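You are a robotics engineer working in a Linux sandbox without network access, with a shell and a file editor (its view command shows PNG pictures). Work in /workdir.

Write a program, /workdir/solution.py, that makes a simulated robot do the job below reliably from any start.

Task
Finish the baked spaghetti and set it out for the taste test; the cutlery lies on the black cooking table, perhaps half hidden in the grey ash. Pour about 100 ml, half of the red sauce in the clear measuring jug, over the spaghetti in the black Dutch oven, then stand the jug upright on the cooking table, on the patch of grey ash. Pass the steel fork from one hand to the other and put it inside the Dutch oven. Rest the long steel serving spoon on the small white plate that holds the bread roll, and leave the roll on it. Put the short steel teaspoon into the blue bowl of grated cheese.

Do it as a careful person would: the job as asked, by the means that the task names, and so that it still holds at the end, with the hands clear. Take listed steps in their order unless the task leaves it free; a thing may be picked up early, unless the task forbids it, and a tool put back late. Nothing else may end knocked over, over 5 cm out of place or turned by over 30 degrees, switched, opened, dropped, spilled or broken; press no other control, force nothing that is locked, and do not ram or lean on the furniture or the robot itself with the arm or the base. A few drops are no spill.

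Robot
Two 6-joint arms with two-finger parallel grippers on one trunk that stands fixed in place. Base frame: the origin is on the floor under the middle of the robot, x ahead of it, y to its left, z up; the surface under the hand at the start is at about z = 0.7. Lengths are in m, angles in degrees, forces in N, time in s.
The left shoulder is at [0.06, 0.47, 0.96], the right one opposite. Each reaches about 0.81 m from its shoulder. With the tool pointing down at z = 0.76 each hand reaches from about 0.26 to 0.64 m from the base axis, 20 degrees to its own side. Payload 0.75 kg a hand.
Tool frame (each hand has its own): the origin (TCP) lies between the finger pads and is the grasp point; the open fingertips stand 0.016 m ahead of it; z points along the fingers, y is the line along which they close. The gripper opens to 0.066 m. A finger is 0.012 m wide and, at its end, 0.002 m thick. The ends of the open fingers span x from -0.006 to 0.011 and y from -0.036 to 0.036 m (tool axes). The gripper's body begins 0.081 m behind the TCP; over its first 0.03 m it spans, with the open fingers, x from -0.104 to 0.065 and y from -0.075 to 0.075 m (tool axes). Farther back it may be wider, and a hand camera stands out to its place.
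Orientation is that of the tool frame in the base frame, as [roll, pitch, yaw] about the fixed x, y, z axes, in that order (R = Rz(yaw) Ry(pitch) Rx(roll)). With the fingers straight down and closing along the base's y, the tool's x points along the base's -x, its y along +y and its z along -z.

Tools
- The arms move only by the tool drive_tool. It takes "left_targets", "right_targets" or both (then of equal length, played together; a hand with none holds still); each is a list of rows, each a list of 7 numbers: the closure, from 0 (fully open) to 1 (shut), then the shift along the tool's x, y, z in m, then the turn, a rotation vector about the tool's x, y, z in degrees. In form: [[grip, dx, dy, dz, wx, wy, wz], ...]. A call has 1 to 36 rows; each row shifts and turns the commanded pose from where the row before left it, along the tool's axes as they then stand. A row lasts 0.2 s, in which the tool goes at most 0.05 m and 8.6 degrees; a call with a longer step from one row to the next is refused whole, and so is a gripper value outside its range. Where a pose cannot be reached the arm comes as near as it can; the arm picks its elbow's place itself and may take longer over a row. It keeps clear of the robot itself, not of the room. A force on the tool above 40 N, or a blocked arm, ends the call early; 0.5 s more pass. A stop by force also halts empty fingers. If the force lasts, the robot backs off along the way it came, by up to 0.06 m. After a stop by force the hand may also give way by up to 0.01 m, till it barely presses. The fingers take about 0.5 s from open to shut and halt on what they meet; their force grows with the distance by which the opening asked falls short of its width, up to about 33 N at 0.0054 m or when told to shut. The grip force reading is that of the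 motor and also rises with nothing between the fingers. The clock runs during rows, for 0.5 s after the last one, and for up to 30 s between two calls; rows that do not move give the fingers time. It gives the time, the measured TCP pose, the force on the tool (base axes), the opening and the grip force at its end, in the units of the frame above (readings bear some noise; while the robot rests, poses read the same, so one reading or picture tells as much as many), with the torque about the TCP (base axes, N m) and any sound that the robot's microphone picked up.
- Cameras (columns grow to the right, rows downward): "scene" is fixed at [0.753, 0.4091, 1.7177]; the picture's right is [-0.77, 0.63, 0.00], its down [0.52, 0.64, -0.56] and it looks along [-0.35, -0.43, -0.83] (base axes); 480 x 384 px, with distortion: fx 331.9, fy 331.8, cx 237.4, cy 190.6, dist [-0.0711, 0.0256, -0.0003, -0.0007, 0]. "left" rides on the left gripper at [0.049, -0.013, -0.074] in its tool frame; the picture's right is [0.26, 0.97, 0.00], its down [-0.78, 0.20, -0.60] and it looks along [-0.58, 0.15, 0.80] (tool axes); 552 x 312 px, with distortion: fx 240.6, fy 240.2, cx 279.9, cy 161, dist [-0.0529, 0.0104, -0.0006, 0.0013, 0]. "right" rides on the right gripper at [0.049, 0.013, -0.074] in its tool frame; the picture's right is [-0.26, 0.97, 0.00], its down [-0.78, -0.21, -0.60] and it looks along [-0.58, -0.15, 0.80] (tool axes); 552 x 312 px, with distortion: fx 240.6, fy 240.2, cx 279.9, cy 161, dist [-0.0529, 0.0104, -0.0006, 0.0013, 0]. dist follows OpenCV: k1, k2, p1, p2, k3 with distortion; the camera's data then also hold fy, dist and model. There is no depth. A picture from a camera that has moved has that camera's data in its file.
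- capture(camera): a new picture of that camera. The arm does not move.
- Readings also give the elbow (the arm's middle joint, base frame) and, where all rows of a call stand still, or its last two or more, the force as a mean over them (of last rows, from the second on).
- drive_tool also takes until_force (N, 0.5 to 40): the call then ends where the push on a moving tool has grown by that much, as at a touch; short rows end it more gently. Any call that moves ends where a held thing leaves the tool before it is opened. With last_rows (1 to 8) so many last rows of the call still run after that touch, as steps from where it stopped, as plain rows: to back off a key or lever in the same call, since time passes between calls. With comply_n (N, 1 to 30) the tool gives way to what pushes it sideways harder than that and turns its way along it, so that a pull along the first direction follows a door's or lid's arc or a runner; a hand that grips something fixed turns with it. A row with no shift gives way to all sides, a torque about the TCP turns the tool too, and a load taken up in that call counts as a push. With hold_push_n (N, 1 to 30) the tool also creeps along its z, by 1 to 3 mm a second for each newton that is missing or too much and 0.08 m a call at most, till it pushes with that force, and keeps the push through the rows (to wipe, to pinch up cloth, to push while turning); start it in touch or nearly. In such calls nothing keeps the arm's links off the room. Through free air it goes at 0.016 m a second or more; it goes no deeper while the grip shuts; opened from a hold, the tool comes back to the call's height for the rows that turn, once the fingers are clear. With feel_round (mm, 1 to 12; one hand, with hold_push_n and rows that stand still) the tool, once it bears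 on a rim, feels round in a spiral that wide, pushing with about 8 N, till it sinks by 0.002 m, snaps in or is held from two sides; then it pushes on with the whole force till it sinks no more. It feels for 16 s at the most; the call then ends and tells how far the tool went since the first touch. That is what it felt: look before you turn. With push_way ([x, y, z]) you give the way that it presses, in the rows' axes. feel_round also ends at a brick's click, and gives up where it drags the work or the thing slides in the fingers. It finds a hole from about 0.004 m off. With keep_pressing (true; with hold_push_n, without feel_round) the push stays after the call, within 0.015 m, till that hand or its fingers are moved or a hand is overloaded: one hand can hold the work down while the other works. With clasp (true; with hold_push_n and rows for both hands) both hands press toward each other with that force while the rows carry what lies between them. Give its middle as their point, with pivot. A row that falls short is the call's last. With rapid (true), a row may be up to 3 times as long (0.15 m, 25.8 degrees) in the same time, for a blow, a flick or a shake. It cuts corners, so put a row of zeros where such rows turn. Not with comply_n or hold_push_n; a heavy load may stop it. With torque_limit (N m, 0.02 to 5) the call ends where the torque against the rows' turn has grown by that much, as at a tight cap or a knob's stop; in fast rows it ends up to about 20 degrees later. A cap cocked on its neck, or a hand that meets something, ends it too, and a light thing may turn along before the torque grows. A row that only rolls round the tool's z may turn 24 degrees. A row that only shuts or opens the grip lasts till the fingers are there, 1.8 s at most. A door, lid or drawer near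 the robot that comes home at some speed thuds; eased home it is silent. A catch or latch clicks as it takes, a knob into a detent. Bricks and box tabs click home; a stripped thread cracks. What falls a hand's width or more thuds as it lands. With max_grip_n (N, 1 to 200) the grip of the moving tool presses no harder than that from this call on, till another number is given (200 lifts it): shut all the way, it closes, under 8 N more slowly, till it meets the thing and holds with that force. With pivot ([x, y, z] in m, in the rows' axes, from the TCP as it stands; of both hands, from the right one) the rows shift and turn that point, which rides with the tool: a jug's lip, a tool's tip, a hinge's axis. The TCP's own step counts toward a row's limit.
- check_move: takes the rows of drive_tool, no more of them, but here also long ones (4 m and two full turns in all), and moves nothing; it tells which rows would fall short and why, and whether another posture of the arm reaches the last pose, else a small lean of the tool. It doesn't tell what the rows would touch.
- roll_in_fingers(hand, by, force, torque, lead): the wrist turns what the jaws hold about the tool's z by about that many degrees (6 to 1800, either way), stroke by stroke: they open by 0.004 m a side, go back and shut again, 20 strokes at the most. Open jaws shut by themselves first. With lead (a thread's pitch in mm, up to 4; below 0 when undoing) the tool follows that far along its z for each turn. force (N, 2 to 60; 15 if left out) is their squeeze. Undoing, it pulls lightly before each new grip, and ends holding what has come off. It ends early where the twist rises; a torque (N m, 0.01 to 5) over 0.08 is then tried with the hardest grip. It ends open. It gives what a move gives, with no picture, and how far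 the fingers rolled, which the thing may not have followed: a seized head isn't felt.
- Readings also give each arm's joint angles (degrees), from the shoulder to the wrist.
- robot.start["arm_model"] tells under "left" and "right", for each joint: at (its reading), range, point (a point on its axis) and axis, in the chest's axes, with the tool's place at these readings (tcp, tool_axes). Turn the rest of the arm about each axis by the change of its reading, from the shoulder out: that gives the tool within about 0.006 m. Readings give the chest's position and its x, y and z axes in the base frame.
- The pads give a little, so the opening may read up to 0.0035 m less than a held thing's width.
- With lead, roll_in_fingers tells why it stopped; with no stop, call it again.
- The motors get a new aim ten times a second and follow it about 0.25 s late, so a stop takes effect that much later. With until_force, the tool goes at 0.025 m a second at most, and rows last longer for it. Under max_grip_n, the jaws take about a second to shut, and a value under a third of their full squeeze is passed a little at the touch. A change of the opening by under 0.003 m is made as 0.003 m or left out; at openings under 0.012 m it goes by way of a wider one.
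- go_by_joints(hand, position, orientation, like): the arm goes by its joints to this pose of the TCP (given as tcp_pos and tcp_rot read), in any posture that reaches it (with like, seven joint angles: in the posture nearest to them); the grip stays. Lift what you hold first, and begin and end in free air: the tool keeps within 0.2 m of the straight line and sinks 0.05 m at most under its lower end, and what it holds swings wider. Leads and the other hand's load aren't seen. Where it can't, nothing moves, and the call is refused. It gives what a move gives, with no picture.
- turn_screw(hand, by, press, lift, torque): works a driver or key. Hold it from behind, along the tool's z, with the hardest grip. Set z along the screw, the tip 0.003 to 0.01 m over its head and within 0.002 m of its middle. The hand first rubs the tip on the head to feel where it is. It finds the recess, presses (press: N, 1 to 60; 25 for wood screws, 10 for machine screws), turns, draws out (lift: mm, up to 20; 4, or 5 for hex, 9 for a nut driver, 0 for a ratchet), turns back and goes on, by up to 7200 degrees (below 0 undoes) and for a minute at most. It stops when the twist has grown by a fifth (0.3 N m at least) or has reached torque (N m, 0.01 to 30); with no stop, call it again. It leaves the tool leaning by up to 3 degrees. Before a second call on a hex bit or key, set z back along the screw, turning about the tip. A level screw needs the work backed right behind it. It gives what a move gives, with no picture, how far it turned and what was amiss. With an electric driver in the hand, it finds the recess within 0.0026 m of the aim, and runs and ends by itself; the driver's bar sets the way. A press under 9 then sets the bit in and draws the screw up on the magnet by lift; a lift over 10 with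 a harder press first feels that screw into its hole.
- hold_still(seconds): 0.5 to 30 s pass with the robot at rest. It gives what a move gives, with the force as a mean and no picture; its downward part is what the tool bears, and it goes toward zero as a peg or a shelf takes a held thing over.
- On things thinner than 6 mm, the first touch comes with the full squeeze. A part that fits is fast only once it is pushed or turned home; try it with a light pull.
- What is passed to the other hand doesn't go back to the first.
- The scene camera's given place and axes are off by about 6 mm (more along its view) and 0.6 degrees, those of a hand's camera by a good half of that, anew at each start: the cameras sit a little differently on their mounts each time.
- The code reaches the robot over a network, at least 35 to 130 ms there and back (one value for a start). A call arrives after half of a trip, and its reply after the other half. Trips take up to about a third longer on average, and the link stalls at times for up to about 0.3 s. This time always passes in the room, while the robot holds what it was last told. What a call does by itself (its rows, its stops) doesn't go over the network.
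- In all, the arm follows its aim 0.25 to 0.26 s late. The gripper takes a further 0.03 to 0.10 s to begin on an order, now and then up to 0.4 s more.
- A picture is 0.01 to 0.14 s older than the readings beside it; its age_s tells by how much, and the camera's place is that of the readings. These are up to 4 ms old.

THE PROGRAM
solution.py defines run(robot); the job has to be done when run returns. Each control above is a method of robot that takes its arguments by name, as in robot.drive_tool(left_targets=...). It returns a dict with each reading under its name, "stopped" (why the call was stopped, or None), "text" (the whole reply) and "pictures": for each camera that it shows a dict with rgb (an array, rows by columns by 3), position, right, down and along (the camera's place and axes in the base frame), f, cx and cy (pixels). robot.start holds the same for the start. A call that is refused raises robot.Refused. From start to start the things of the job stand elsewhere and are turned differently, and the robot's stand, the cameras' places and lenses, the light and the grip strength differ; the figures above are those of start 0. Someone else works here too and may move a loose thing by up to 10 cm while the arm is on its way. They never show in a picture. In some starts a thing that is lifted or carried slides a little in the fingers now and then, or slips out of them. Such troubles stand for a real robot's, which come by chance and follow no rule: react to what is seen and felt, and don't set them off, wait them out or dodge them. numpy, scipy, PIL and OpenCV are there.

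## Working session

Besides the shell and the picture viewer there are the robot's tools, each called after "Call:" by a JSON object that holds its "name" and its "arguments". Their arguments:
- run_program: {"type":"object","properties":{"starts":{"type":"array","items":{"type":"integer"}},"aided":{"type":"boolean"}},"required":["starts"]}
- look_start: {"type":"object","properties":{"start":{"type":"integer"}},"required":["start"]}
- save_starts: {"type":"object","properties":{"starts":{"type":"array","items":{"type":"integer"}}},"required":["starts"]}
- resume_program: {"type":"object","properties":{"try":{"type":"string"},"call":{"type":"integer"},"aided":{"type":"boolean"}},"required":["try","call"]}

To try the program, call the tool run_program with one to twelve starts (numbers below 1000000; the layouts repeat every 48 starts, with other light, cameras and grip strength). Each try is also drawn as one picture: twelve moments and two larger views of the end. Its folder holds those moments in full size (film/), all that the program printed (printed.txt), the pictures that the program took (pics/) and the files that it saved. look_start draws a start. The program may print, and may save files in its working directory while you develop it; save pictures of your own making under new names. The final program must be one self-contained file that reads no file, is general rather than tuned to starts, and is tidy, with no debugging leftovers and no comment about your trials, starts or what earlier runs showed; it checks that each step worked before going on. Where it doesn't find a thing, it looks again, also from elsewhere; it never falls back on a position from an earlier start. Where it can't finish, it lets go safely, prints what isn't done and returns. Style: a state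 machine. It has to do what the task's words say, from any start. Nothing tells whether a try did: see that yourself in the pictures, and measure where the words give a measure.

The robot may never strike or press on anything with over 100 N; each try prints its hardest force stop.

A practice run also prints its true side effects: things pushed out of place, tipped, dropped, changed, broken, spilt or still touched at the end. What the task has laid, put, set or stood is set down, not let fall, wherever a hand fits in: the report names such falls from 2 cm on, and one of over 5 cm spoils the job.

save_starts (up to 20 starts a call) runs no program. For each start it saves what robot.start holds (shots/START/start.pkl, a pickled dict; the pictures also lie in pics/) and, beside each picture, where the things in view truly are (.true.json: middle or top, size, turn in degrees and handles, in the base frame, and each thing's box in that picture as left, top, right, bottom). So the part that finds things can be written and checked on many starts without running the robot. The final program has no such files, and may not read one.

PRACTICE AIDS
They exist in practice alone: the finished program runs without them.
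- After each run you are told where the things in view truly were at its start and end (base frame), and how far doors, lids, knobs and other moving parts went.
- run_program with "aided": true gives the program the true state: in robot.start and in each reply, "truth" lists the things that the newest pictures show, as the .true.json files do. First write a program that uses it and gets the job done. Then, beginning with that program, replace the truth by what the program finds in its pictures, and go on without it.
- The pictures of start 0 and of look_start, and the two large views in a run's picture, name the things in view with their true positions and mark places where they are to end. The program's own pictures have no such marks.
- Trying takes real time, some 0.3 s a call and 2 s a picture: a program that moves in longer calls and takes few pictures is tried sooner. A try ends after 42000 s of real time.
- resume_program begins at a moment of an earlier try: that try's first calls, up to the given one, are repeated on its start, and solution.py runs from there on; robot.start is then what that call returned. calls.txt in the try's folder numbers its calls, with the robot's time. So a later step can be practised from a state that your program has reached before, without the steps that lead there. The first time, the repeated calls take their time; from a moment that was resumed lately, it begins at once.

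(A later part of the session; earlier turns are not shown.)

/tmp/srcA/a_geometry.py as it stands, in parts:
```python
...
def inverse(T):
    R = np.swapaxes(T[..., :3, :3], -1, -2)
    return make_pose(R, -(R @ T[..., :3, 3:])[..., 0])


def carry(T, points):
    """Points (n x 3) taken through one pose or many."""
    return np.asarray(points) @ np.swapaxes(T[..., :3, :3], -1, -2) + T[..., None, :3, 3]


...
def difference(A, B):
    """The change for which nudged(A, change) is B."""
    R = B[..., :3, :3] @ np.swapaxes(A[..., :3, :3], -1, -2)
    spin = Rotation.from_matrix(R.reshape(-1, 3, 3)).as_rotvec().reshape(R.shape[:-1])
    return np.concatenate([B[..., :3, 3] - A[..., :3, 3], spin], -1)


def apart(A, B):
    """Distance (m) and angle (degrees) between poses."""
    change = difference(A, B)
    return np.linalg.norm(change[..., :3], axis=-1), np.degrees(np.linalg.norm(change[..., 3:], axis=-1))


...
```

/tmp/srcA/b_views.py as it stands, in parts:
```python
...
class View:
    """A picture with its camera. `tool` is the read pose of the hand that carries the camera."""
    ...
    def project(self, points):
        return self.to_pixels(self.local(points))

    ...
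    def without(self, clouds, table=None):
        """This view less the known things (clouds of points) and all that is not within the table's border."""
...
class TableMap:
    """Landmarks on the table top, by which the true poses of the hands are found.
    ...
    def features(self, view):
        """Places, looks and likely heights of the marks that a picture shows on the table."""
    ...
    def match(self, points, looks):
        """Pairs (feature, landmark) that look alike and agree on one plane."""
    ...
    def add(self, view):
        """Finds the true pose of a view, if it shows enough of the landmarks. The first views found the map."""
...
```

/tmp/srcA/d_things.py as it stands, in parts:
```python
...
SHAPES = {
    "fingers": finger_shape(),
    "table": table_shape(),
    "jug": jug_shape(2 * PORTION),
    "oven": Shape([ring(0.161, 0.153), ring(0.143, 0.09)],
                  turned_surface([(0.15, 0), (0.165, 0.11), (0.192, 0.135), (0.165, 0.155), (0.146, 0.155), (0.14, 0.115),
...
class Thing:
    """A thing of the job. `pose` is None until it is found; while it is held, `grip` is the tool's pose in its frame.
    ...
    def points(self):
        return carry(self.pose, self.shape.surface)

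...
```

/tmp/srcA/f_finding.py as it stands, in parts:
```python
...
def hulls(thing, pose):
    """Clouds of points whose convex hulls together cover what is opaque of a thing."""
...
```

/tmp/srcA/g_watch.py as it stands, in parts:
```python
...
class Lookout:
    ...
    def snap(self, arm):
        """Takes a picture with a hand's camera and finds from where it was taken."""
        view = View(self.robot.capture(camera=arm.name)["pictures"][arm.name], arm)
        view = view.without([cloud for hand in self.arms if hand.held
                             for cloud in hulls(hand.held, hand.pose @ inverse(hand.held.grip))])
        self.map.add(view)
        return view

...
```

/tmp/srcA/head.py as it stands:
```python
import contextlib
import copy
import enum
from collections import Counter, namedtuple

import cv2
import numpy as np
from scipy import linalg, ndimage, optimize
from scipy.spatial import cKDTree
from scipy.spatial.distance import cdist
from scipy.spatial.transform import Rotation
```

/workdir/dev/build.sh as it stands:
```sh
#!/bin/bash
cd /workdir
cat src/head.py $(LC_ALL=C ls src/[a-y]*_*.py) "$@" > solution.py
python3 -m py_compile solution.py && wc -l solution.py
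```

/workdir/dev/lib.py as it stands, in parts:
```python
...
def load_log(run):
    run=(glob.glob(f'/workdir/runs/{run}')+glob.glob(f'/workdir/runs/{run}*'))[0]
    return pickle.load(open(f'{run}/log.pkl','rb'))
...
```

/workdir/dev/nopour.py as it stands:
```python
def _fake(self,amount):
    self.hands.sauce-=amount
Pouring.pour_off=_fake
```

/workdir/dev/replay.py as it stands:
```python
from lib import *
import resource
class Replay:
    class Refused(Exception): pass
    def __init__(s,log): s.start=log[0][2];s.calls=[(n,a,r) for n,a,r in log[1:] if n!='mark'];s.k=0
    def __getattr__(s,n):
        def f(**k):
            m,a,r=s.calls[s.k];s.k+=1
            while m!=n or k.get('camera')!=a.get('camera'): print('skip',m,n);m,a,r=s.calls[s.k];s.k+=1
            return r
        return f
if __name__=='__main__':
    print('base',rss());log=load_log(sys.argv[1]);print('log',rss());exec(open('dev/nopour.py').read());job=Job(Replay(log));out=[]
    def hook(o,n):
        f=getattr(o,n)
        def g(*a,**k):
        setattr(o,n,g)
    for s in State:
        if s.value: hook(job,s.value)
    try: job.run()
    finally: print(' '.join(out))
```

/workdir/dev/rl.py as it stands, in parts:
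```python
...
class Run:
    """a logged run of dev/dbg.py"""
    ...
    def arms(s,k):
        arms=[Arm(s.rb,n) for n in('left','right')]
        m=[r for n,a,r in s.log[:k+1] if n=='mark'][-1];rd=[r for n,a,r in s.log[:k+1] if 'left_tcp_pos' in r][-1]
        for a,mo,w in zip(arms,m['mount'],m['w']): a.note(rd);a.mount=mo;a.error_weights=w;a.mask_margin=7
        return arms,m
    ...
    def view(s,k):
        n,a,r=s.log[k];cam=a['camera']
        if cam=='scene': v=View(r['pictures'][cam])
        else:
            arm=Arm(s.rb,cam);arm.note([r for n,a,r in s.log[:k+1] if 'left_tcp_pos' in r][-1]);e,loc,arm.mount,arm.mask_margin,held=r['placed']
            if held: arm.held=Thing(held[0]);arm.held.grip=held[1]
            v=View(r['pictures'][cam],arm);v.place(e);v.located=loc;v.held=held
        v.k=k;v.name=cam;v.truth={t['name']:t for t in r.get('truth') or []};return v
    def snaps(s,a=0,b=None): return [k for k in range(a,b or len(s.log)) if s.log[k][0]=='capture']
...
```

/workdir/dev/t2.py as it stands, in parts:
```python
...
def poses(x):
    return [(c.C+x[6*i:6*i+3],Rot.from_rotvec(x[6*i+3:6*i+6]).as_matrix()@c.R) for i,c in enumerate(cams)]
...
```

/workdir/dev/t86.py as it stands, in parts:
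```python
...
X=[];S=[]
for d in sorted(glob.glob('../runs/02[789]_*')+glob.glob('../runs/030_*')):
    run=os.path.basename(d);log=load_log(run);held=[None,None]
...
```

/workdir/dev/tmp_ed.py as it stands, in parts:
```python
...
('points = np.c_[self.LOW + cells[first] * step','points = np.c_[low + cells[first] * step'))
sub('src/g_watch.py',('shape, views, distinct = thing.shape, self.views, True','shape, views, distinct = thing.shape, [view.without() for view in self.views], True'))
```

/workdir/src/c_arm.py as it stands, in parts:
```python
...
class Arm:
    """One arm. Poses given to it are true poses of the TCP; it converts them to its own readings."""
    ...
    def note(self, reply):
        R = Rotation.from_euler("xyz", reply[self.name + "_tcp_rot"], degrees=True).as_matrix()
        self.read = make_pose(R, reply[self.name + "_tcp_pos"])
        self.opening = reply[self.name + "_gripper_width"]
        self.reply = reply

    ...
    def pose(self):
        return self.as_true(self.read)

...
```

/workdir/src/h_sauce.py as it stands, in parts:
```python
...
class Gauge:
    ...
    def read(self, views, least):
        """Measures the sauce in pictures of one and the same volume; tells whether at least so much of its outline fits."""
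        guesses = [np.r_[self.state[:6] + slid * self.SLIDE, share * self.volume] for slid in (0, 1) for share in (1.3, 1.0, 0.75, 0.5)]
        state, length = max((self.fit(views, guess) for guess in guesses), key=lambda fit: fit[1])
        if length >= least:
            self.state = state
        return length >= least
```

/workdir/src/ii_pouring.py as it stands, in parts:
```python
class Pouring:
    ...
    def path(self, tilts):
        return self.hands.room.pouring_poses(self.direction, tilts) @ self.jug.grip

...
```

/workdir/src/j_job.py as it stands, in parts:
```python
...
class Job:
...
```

```bash
cd /workdir/dev && export OMP_NUM_THREADS=1 OPENBLAS_NUM_THREADS=1; sed -n '/^class TableMap/,$p' ../src/b_views.py; cat > t87.py <<'E'
from rl import *
for d in sorted(glob.glob('../runs/02[89]_*')+glob.glob('../runs/030_*')):
    run=os.path.basename(d);R=Run(run)
    for k,t in R.marks:
        m=R.log[k][2]
        if t!='>put' or m['held'][1]!='fork': continue
        s=R.snaps(k)[0];r=R.log[s][2];tr=[t for t in r['truth'] if t['name']=='fork'];nx=[j for j,_ in R.marks if j>s][0]
        if not tr or R.log[nx][2]['tag']!='>follow_oven': continue
        a=R.arms(s)[0][1];g=m['things']['fork'][1];o=f'{run[1:].replace("_start",":"):7s}{int(r["placed"][1])}'
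        for w in (m['w'][1],R.log[nx][2]['w'][1]):
            a.error_weights=w;c=carry(a.pose@inverse(g),[[0,0,.011]])[0];o+=str(np.round((np.array(tr[0]['centre'])-c)*1e3).astype(int)).rjust(14)
        print(o,end=' | ' if k%2 else '\n')
E
python3 t87.py
```

```text
class TableMap:
    """Landmarks on the table top, by which the true poses of the hands are found.

    The joint readings are some degrees off. Each picture is matched to the landmarks, and a
    bundle adjustment then fits the landmarks, the pictures' poses and each arm's error model.
    """

    LOW, HIGH = (0.17, -0.25), (0.72, 0.50)
    LEVEL, LEVEL_SPREAD, ASH_DEPTH = TABLE_Z + 0.003, 0.004, 0.0062
    SPREAD = np.r_[[0.0015] * 3, [np.radians(0.4)] * 3]
    FOUNDING_VIEWS, LATER_VIEWS = 8, 6

    def __init__(self, arms):
        self.arms = arms
        self.sift = cv2.SIFT_create(contrastThreshold=0.012)
        self.views = []
        self.points = np.zeros((0, 3))
        self.looks = np.zeros((0, 128), np.float32)
        self.heights = np.zeros(0)
        self.sightings = []

    def features(self, view):
        """Places, looks and likely heights of the marks that a picture shows on the table."""
        def shown(grid, pixels):
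            return (pick(view.uncluttered, pixels) > 0.99) & (unit(view.eye - grid)[..., 2] > 0.35)

        step, coarse = 0.001, level_grid(self.LOW, self.HIGH, 0.01, self.LEVEL)
        reached = np.vstack([coarse[shown(coarse, view.project(coarse))], view.eye])
        low, high = np.clip([reached.min(0)[:2] - 0.02, reached.max(0)[:2] + 0.02], self.LOW, self.HIGH)
        grid = level_grid(low, high + 0.01, step, self.LEVEL)
        pixels = np.stack([view.project(row) for row in grid]).astype(np.float32)
        grain = max(view.eye[2] - self.LEVEL, 0.05) / view.K[0, 0]
        grey = cv2.GaussianBlur(cv2.cvtColor(view.rgb, cv2.COLOR_RGB2GRAY), (0, 0), 0.4 * step / grain)
        usable = shown(grid, pixels)
        keys, looks = self.sift.detectAndCompute(pick(grey, pixels), cv2.erode(usable.astype(np.uint8), np.ones((7, 7))))
        if looks is None:
            return np.zeros((0, 3)), np.zeros((0, 128), np.float32), np.zeros(0)
        cells = np.array([key.pt[::-1] for key in keys])
        rounded, first = np.unique(np.round(cells).astype(int), axis=0, return_index=True)
        points = np.c_[low + cells[first] * step, np.full(len(first), self.LEVEL)]
        ash, seen = (cv2.blur(layer.astype(np.float32), (45, 45))[tuple(rounded.T)]
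                     for layer in (usable & (pick(view.colour("pale"), pixels) > 0), usable))
        return points, looks[first], TABLE_Z + self.ASH_DEPTH * (ash / seen) ** 3

    def likest(self, points, looks):
        """For each feature the likest landmark near it, or -1 if one at another place is almost as like."""
        gaps = (looks ** 2).sum(1)[:, None] + (self.looks ** 2).sum(1) - 2 * looks @ self.looks.T
        gaps[cdist(points[:, :2], self.points[:, :2]) > 0.09] = np.inf
        best, least = gaps.argmin(1), gaps.min(1)
        gaps[cdist(self.points[best, :2], self.points[:, :2]) < 0.004] = np.inf
        return np.where(least < np.minimum(0.68 * gaps.min(1), 300 ** 2), best, -1)

    def match(self, points, looks):
        """Pairs (feature, landmark) that look alike and agree on one plane."""
        if len(points) < 12 or len(self.points) < 12:
            return np.zeros((2, 0), int)
        best = np.concatenate([self.likest(points[k:k + 100], looks[k:k + 100]) for k in range(0, len(points), 100)])
        ours = np.flatnonzero(best >= 0)
        if len(ours) < 12:
            return np.zeros((2, 0), int)
        _, agree = cv2.findHomography(points[ours, :2], self.points[best[ours], :2], cv2.RANSAC, 0.003, maxIters=5000)
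        ours = ours[agree[:, 0] > 0] if agree is not None else ours[:0]
        return np.array([ours, best[ours]])

    def add(self, view):
        """Finds the true pose of a view, if it shows enough of the landmarks. The first views found the map."""
        points, looks, heights = self.features(view)
        ours, theirs = self.match(points, looks)
        if self.views and len(ours) < 16:
            return
        if len(self.views) == self.FOUNDING_VIEWS + self.LATER_VIEWS:
            del self.views[self.FOUNDING_VIEWS], self.sightings[self.FOUNDING_VIEWS]
        new = np.setdiff1d(np.arange(len(points) if len(self.views) < self.FOUNDING_VIEWS else 0), ours)
        if len(self.points):
            crowd = cKDTree(self.points).query_ball_point(points[new], 0.01, return_length=True)
            new = new[crowd < 14]
        marks = np.r_[theirs, len(self.points) + np.arange(len(new))].astype(int)
        pixels = view.project(points[np.r_[ours, new].astype(int)])
        self.sightings.append((marks, view.slopes(pixels) if len(pixels) else pixels))
        self.points = np.vstack([self.points, points[new]])
        self.looks = np.vstack([self.looks, looks[new]])
        self.heights = np.r_[self.heights, heights[new]]
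        self.views.append(view)
        view.located = True
        self.adjust()

    def adjust(self, rounds=6):
        views, count = self.views, len(self.views)
        seen_in = np.concatenate([np.full(len(marks), k) for k, (marks, _) in enumerate(self.sightings)])
        marks = np.concatenate([marks for marks, _ in self.sightings])
        slopes = np.vstack([slopes for _, slopes in self.sightings])
        shared = np.bincount(marks)[marks] > 1
        used, mark = np.unique(marks[shared], return_inverse=True)
        which, slope = seen_in[shared], slopes[shared]
        focal = np.array([view.K[0, 0] for view in views])[which]
        prior = self.prior()
        for k in range(rounds if len(used) else 0):
            R = np.array([view.pose[:3, :3] for view in views])[which]
            eye = np.array([view.eye for view in views])[which]
            pivot = np.array([view.true_tool[:3, 3] for view in views])[which]
            X = self.points[used][mark]
            p = ((X - eye)[:, None] @ R)[:, 0]
            seen = p[:, :2] / p[:, 2:]
            miss = (slope - seen) * focal[:, None]
            scale = max(0.6, 20.0 / 4 ** k)
            weight = 1 / (1 + (miss ** 2).sum(1) / scale ** 2) / 0.6 ** 2
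            by_point = (np.swapaxes(R[:, :, :2], 1, 2) - seen[:, :, None] * R[:, None, :, 2]) * (focal / p[:, 2])[:, None, None]
            by_view = np.concatenate([-by_point, np.cross(by_point, (X - pivot)[:, None])], 2)
            point_t = np.swapaxes(by_point, 1, 2) * weight[:, None, None]
            view_t = np.swapaxes(by_view, 1, 2) * weight[:, None, None]

            PP, gp = np.zeros((len(used), 3, 3)), np.zeros((len(used), 3))
            VV, gv = np.zeros((count, 6, 6)), np.zeros((count, 6))
            VP = np.zeros((len(used), count, 6, 3))
            np.add.at(PP, mark, point_t @ by_point)
            np.add.at(gp, mark, (point_t @ miss[:, :, None])[..., 0])
            np.add.at(VV, which, view_t @ by_view)
            np.add.at(gv, which, (view_t @ miss[:, :, None])[..., 0])
            np.add.at(VP, (mark, which), view_t @ by_point)
            rise = self.heights[used] - self.points[used, 2]
            flat = self.LEVEL_SPREAD ** 2 / (self.LEVEL_SPREAD ** 2 + rise ** 2) ** 2
            plane = np.c_[self.points[used, :2], np.ones(len(used))]
            PP[:, 2, 2] += flat
            gp[:, 2] += flat * (plane @ np.linalg.solve(plane.T * flat @ plane, plane.T * flat @ rise))
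            PP = np.linalg.inv(PP + np.eye(3))
            VP = VP.reshape(len(used), 6 * count, 3)
            reduced = VP @ PP
            errors = np.concatenate([view.error for view in views])
            H = linalg.block_diag(*VV) + prior - np.tensordot(reduced, VP, ((0, 2), (0, 2)))
            g = gv.ravel() - prior @ errors - np.tensordot(reduced, gp, ((0, 2), (0, 1)))
            change = np.linalg.solve(H, g)
            self.points[used] += (PP @ (gp - change @ VP)[:, :, None])[..., 0]
            for view, step in zip(views, change.reshape(count, 6)):
                view.place(difference(view.tool, nudged(view.true_tool, step)))

        for view, (own, slopes) in zip(views, self.sightings):
            alone = ~np.isin(own, used)
            rays = np.c_[slopes[alone], np.ones(alone.sum())] @ view.pose[:3, :3].T
            self.points[own[alone]] = view.eye + rays * ((self.LEVEL - view.eye[2]) / rays[:, 2:])
        for arm in self.arms:
            own = [view for view in views if view.arm is arm]
            if own:
                weights = [1 / self.SPREAD] * (len(own) - 1) + [2.5 / self.SPREAD]
                basis = np.vstack([view.basis * weight[:, None] for view, weight in zip(own, weights)])
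                errors = np.concatenate([view.error * weight for view, weight in zip(own, weights)])
                arm.error_weights = np.linalg.solve(basis.T @ basis + np.eye(basis.shape[1]), basis.T @ errors)

    def prior(self):
        """Inverse covariance of all views' pose errors; views of one arm share its error model."""
        size = 6 * len(self.views)
        spread = np.zeros((size, size))
        for i, a in enumerate(self.views):
            for j, b in enumerate(self.views):
                block = spread[6 * i:6 * i + 6, 6 * j:6 * j + 6]
                if a.arm is b.arm:
                    block += a.basis @ b.basis.T
                if i == j:
                    block += np.diag(self.SPREAD ** 2)
        return np.linalg.inv(spread)


28:116 0    [-7 -3  5]    [-7 -3  5]
28:117 0    [ 6 -3  5]    [ 6 -3  5] | 28:118 0    [ 3 -3 19]    [ 3 -3 19] | 28:123 0    [ 9 -4  9]    [ 9 -4  9]
28:124 0    [-1 -3 10]    [-1 -3 10] | 28:126 0    [-1 -3  5]    [-1 -3  5] | 28:127 0    [13  3  2]    [13  3  2] | 28:128 0    [-1 -3 17]    [-1 -3 17] | 28:133 0    [ 5 -3  3]    [ 5 -3  3] | 28:134 0    [ 6  3 -1]    [ 6  3 -1] | 28:135 0    [ 6 -1 14]    [ 6 -1 14]
29:130 0    [-1  1  2]    [-1  1  2] | 29:136 0    [ 5 -1 17]    [ 5 -1 17]
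29:138 0    [-2 -3  0]    [-2 -3  0]
29:139 0       [5 1 6]       [5 1 6] | 29:140 0       [5 3 5]       [5 3 5]
29:141 0    [ 5 -3  1]    [ 5 -3  1] | 29:143 0    [-8 -1 -1]    [-8 -1 -1]
29:63  0    [-6 -3  5]    [-6 -3  5] | 29:66  0    [ 0 -2  2]    [ 0 -2  2]
29:72  0    [14 -5  7]    [14 -5  7] | 29:81  0    [ 6 -3 -3]    [ 6 -3 -3] | 30:100 0       [2 1 8]       [2 1 8] | 30:102 0    [-1  0 -3]    [-1  0 -3] | 30:104 0    [ 5  2 12]    [ 5  2 12]
30:118 0    [ 2 -2 17]    [ 2 -2 17] | 30:122 0    [ 4  5 15]    [ 4  5 15] | 30:133 0    [ 2 -4  9]    [ 2 -4  9]
30:141 1    [ 4 -2  1]    [ 6  2 24]
30:142 0    [ 0 -7  0]    [ 0 -7  0] | 30:66  1    [ 4 -1  2]    [ 3  9 23] | 30:98  0    [-1 -3  4]    [-1 -3  4]
30:99  0    [ 1  0 -1]    [ 1  0 -1] | 
```

```bash
cd /workdir/dev && export OMP_NUM_THREADS=1 OPENBLAS_NUM_THREADS=1; cat replay.py | head -40; cat rec.py; cat /tmp/t30e.txt | wc -l
```

```text
from lib import *
import resource
class Replay:
    class Refused(Exception): pass
    def __init__(s,log): s.start=log[0][2];s.calls=[(n,a,r) for n,a,r in log[1:] if n!='mark'];s.k=0
    def __getattr__(s,n):
        def f(**k):
            m,a,r=s.calls[s.k];s.k+=1
            while m!=n or k.get('camera')!=a.get('camera'): print('skip',m,n);m,a,r=s.calls[s.k];s.k+=1
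            return r
        return f
if __name__=='__main__':
    print('base',rss());log=load_log(sys.argv[1]);print('log',rss());exec(open('dev/nopour.py').read());job=Job(Replay(log));out=[]
    def hook(o,n):
        f=getattr(o,n)
        def g(*a,**k):
        setattr(o,n,g)
    for s in State:
        if s.value: hook(job,s.value)
    try: job.run()
    finally: print(' '.join(out))
import pickle,time
class Rec:
    def __init__(s,robot):
        s.r=robot;s.start=robot.start;s.Refused=robot.Refused;s.log=[('start',{},s.cl(robot.start))]
    def cl(s,r): return {k:(v if k!='pictures' else {c:dict(p) for c,p in v.items()}) for k,v in r.items()}
    def __getattr__(s,n):
        def f(**k):
            r=getattr(s.r,n)(**k); s.log.append((n,k,dict(s.cl(r),wall=time.time()))); return r
        return f
    def save(s): pickle.dump(s.log,open('log.pkl','wb'))
np.set_printoptions(precision=1,suppress=True,linewidth=220)
2
```

```bash
cd /workdir && export OMP_NUM_THREADS=1 OPENBLAS_NUM_THREADS=1; cat > dev/t88.py <<'E'
from replay import *
log=load_log(sys.argv[1]);exec(open('dev/nopour.py').read());job=Job(Replay(log));M=job.hands.map;add=M.add;match=M.match;last={}
def m2(p,l):
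    r=match(p,l);last['n']=(len(p),r.shape[1]);last['p']=p[r[0]];last['q']=M.points[r[1]];return r
def a2(v):
    T=v.true_tool.copy();add(v)
    if v.located and len(last['p']):
        d=difference(T,v.true_tool);p=last['p'];ev=np.sqrt(np.linalg.eigvalsh(np.cov(p[:,:2].T)))
        X=last['q'];res=np.linalg.norm(v.project(X)-cv2.projectPoints(np.c_[M.sightings[-1][1][:len(X)],np.ones(len(X))],np.zeros(3),np.zeros(3),v.K,v.dist)[0][:,0],axis=1)
        rows.append((v.arm.name[0],v.arm.held and v.arm.held.name[:4],last['n'],np.round(d[:3]*1e3).astype(int),np.round(np.degrees(np.linalg.norm(d[3:])),1),'dist',round(np.median(np.linalg.norm(p-v.eye,axis=1))*1e3),'spread',np.round(ev*1e3).astype(int),'res',np.round(np.percentile(res,[50,80]),1)))
        if v.arm.name=='right' and v.arm.held is job.fork:
            im=v.rgb.copy()
            for u,w in zip(v.project(X),res): cv2.circle(im,tuple(np.round(u).astype(int)),3,(0,255,0) if w<1.5 else (255,0,0),1)
            cv2.imwrite('dev/v.png',cv2.resize(im,None,fx=2,fy=2)[...,::-1])
            for r in rows[8:]: print(*r)
            os._exit(0)
rows=[];M.add=a2;M.match=m2;job.run()
E
SRC=/workdir/src_old9 python3 -u dev/t88.py 030_start141
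```

```text
r None (1361, 167) [-1  1  1] 0.2 dist 356 spread [41 57] res [0.8 1.5]
r None (1325, 61) [1 0 1] 0.1 dist 384 spread [51 88] res [0.5 1.4]
l None (670, 93) [0 0 0] 0.1 dist 197 spread [52 66] res [1.1 2.1]
l None (495, 29) [0 0 0] 0.1 dist 156 spread [49 65] res [0.8 1.8]
l teas (632, 42) [1 0 0] 0.2 dist 203 spread [23 80] res [1.3 2.8]
r None (1400, 76) [0 0 0] 0.2 dist 370 spread [41 66] res [0.6 1.2]
r None (1084, 57) [1 0 0] 0.1 dist 320 spread [38 72] res [0.7 1.5]
r None (833, 32) [ 0 -1  1] 0.2 dist 299 spread [24 60] res [0.5 0.9]
r jug (1164, 67) [0 1 1] 0.2 dist 553 spread [34 87] res [0.5 0.8]
r jug (1174, 43) [0 0 0] 0.1 dist 590 spread [53 71] res [0.4 0.7]
r jug (898, 44) [ 0  0 -1] 0.1 dist 382 spread [38 71] res [0.6 1.1]
l None (1305, 78) [0 0 0] 0.0 dist 353 spread [36 71] res [0.4 0.9]
l None (1295, 86) [ 0 -1 -1] 0.1 dist 348 spread [39 66] res [0.4 0.9]
l None (1182, 63) [-1  1 -1] 0.2 dist 316 spread [44 52] res [0.4 0.8]
l None (1052, 48) [1 0 1] 0.1 dist 308 spread [23 63] res [0.4 0.8]
l jug (440, 65) [0 0 0] 0.2 dist 322 spread [23 33] res [0.9 1.6]
l None (849, 92) [1 0 0] 0.1 dist 341 spread [24 63] res [0.5 1.1]
l fork (100, 19) [0 0 0] 0.3 dist 363 spread [10 30] res [4.1 4.3]
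r fork (252, 21) [ -2  -4 -24] 1.9 dist 298 spread [23 31] res [8.3 9.6]
```

View /workdir/dev/v.png

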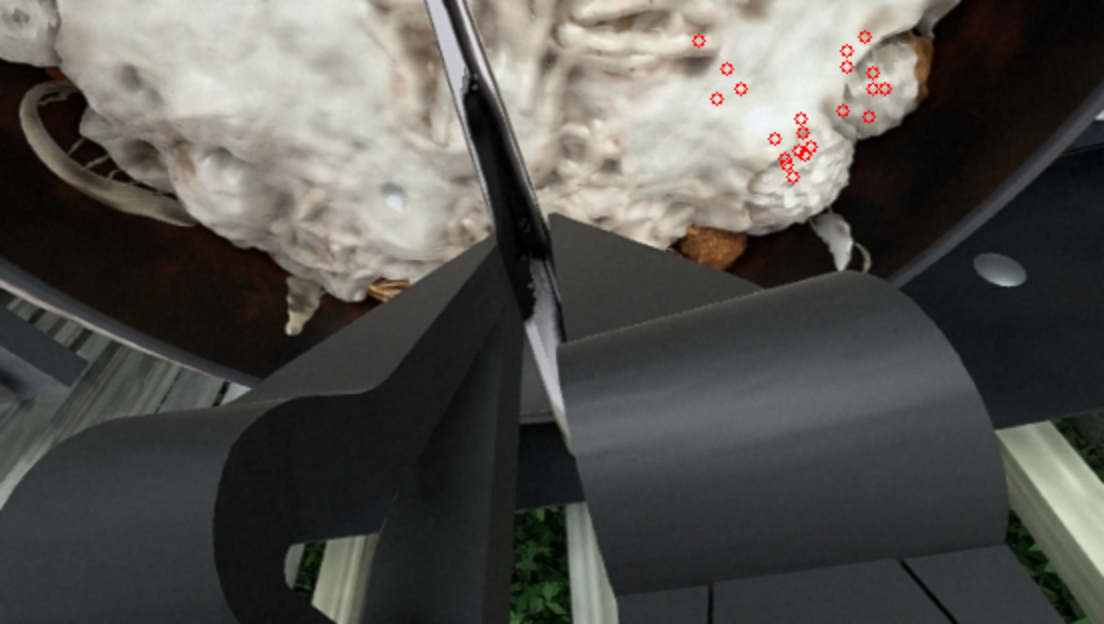

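```bash
cd /workdir && export OMP_NUM_THREADS=1 OPENBLAS_NUM_THREADS=1; sed -n '/def without/,/^def /p' src/b_views.py | head -30; grep -n -A8 "^def hulls" src/*.py; python3 - <<'E'
import sys
sys.path.insert(0,'dev'); from ed import sub
import shutil
shutil.rmtree('/tmp/srcC',ignore_errors=True);shutil.copytree('src_old9','/tmp/srcC')
for d in ('src','/tmp/srcC'):
    sub(d+'/b_views.py',
('''    def add(self, view):
        """Finds the true pose of a view, if it shows enough of the landmarks. The first views found the map."""
        points, looks, heights = self.features(view)
''','''    def add(self, view, clouds):
        """Finds the true pose of a view, if it shows enough of the landmarks past the clouds of points on tall things.
        The first views found the map."""
        points, looks, heights = self.features(view.without(clouds))
'''))
    sub(d+'/g_watch.py',
("        self.map.add(view)\n","""        self.map.add(view, [cloud for thing in self.things.values() if thing.standing and thing.shape.radius
                            for cloud in hulls(thing, thing.pose)])
"""))
sub('dev/t88.py',("def a2(v):\n    T=v.true_tool.copy();add(v)","def a2(v,*c):\n    T=v.true_tool.copy();add(v,*c)\n    if v.arm.name=='right' and v.arm.held is job.fork and not v.located:\n        for r in rows[8:]: print(*r)\n        os._exit(0)"))
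E
SRC=/tmp/srcC python3 -u dev/t88.py 030_start141; cat /tmp/t30e.txt | wc -l
```

```text
    def without(self, clouds, table=None):
        """This view less the known things (clouds of points) and all that is not within the table's border."""
        def on_table(pixels):
            x, y, _ = carry(inverse(table), self.on_level(pixels, TABLE_Z)).T
            return (x > 0.006) & (x < TABLE_DEPTH - 0.008) & (y < -0.006)

        mask = self.past(map(self.local, clouds))
        if table is not None:
            mask &= self.where(on_table)
        other = copy.copy(self)
        other.uncluttered = self.uncluttered * cv2.erode(mask, np.ones((5, 5)))
        other.colours, other.fields = {}, {}
        return other


def edge_field(rgb, usable, blur):
src/f_finding.py:176:def hulls(thing, pose):
src/f_finding.py-177-    """Clouds of points whose convex hulls together cover what is opaque of a thing."""
src/f_finding.py-178-    points = carry(pose, thing.shape.surface)
src/f_finding.py-179-    x, _, z = thing.shape.surface.T
src/f_finding.py-180-    if thing.name == "jug":
src/f_finding.py-181-        return [points[(z < 0.045) & (x < 0.06)]]
src/f_finding.py-182-    if thing.name in CUTLERY:
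src/f_finding.py-183-        return [points[x < 0.3 * thing.shape.lever], points[x > 0.25 * thing.shape.lever]]
src/f_finding.py-184-    return [points]
skip capture drive_tool
skip capture drive_tool
skip capture drive_tool
skip capture drive_tool
skip hold_still drive_tool
skip capture drive_tool
skip hold_still drive_tool
skip capture drive_tool
TAKE_JUG: the jug is not where it was
skip drive_tool capture
skip drive_tool capture
skip drive_tool capture
skip drive_tool capture
skip drive_tool capture
skip capture capture
skip capture capture
skip drive_tool capture
skip capture capture
skip drive_tool capture
skip drive_tool capture
skip capture capture
skip drive_tool capture
skip drive_tool capture
skip drive_tool capture
skip drive_tool capture
skip capture capture
skip drive_tool capture
skip drive_tool capture
skip drive_tool capture
skip drive_tool capture
skip capture capture
skip drive_tool capture
skip capture capture
skip capture capture
skip drive_tool capture
skip capture capture
skip drive_tool capture
skip drive_tool capture
skip capture capture
skip drive_tool capture
skip drive_tool capture
skip drive_tool capture
skip drive_tool capture
skip capture capture
skip drive_tool capture
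skip capture drive_tool
skip capture drive_tool
skip capture capture
skip drive_tool capture
skip capture capture
skip drive_tool capture
skip drive_tool capture
skip drive_tool capture
skip drive_tool capture
skip drive_tool capture
skip drive_tool capture
skip drive_tool capture
skip capture capture
skip capture capture
skip drive_tool capture
skip drive_tool capture
skip drive_tool capture
skip drive_tool capture
skip drive_tool capture
skip capture capture
skip drive_tool capture
skip capture capture
skip drive_tool capture
skip drive_tool capture
skip capture drive_tool
skip capture drive_tool
skip capture drive_tool
skip capture drive_tool
skip drive_tool capture
skip drive_tool capture
skip drive_tool capture
skip drive_tool capture
skip drive_tool capture
skip drive_tool capture
skip drive_tool capture
skip drive_tool capture
skip drive_tool capture
SEEK: the jug was not found
skip capture drive_tool
skip drive_tool capture
skip drive_tool capture
skip drive_tool capture
skip drive_tool capture
skip drive_tool capture
skip drive_tool capture
SURVEY: list index out of range
SURVEY: list index out of range
SURVEY: list index out of range
Not done: pouring the sauce, passing the fork, placing the jug, placing the fork, placing the serving spoon, placing the teaspoon
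11
```

```bash
cd /workdir/dev && export OMP_NUM_THREADS=1 OPENBLAS_NUM_THREADS=1; cat > t89.py <<'E'
from rl import *
for run in sys.argv[1:]:
    R=Run(run);o=run[4:];poses={}
    for mask in (0,1):
        arms=[Arm(R.rb,n) for n in('left','right')];M=TableMap(arms);n=0;bad=[];mk=R.log[R.marks[-1][0]][2]
        for a,mo in zip(arms,mk['mount']): a.mount=mo
        for k in R.snaps():
            cam=R.log[k][1]['camera'];r=R.log[k][2]
            if cam=='scene': continue
            a=arms[cam=='right'];a.note([r for _,_,r in R.log[:k+1] if 'left_tcp_pos' in r][-1]);m=[r for c,_,r in R.log[:k] if c=='mark'][-1]
            a.mask_margin=r['placed'][3];held=r['placed'][4];a.held=None
            if held: a.held=Thing(held[0]);a.held.grip=held[1]
            v=View(r['pictures'][cam],a)
            if held: v=v.without(hulls(a.held,a.pose@inverse(a.held.grip)))
            cl=[c for nme,(p,g,d) in m['things'].items() if p is not None and g is None and SHAPES[nme].radius for c in hulls(Thing(nme),p)] if mask else []
            T=v.true_tool.copy();M.add(v,cl);n+=v.located;poses.setdefault(k,[]).append(v.true_tool)
            d=apart(T,v.true_tool)[0]*1e3
            if d>4 and len(poses)>11 and k>40: bad.append(f'{k}:{d:.0f}')
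        o+=f' | located {n} jumps {bad}'
    d=np.array([apart(*p)[0] for p in poses.values()])*1e3
    print(o,'of',len(poses),'diff',np.round(np.percentile(d,[50,90,100]),1),flush=True)
E
python3 t89.py 030_start141 030_start66 030_start104 030_start99 030_start122; cat /tmp/t30e.txt | wc -l
```

```text
start141 | located 38 jumps ['212:23', '240:5'] | located 37 jumps [] of 56 diff [ 0.3  1.  22.4]
start66 | located 31 jumps [] | located 30 jumps [] of 54 diff [0.4 0.8 1.8]
start104 | located 47 jumps [] | located 45 jumps [] of 60 diff [0.3 0.7 1.2]
start99 | located 37 jumps [] | located 37 jumps [] of 61 diff [0.3 0.9 1.3]
start122 | located 46 jumps [] | located 47 jumps [] of 57 diff [0.4 1.2 2.2]
19
```

```bash
cd /workdir && grep -E "NO|LOOP|inf|PLAN|plan|Error" /tmp/t30e.txt | cut -c1-150; wc -l /tmp/t30e.txt; dev/build.sh dev/rec.py dev/nopour.py dev/dbg.py; python3 -c "import solution"
```

```text
 9 [inf] pour2 sg0:0.0s replan as-ser:l3 [8] mid:r19 e73 e49/74 ash8 d34 fork0h3 ser:r7 tea:l2 9+10s
20 /tmp/t30e.txt
2408 solution.py
```

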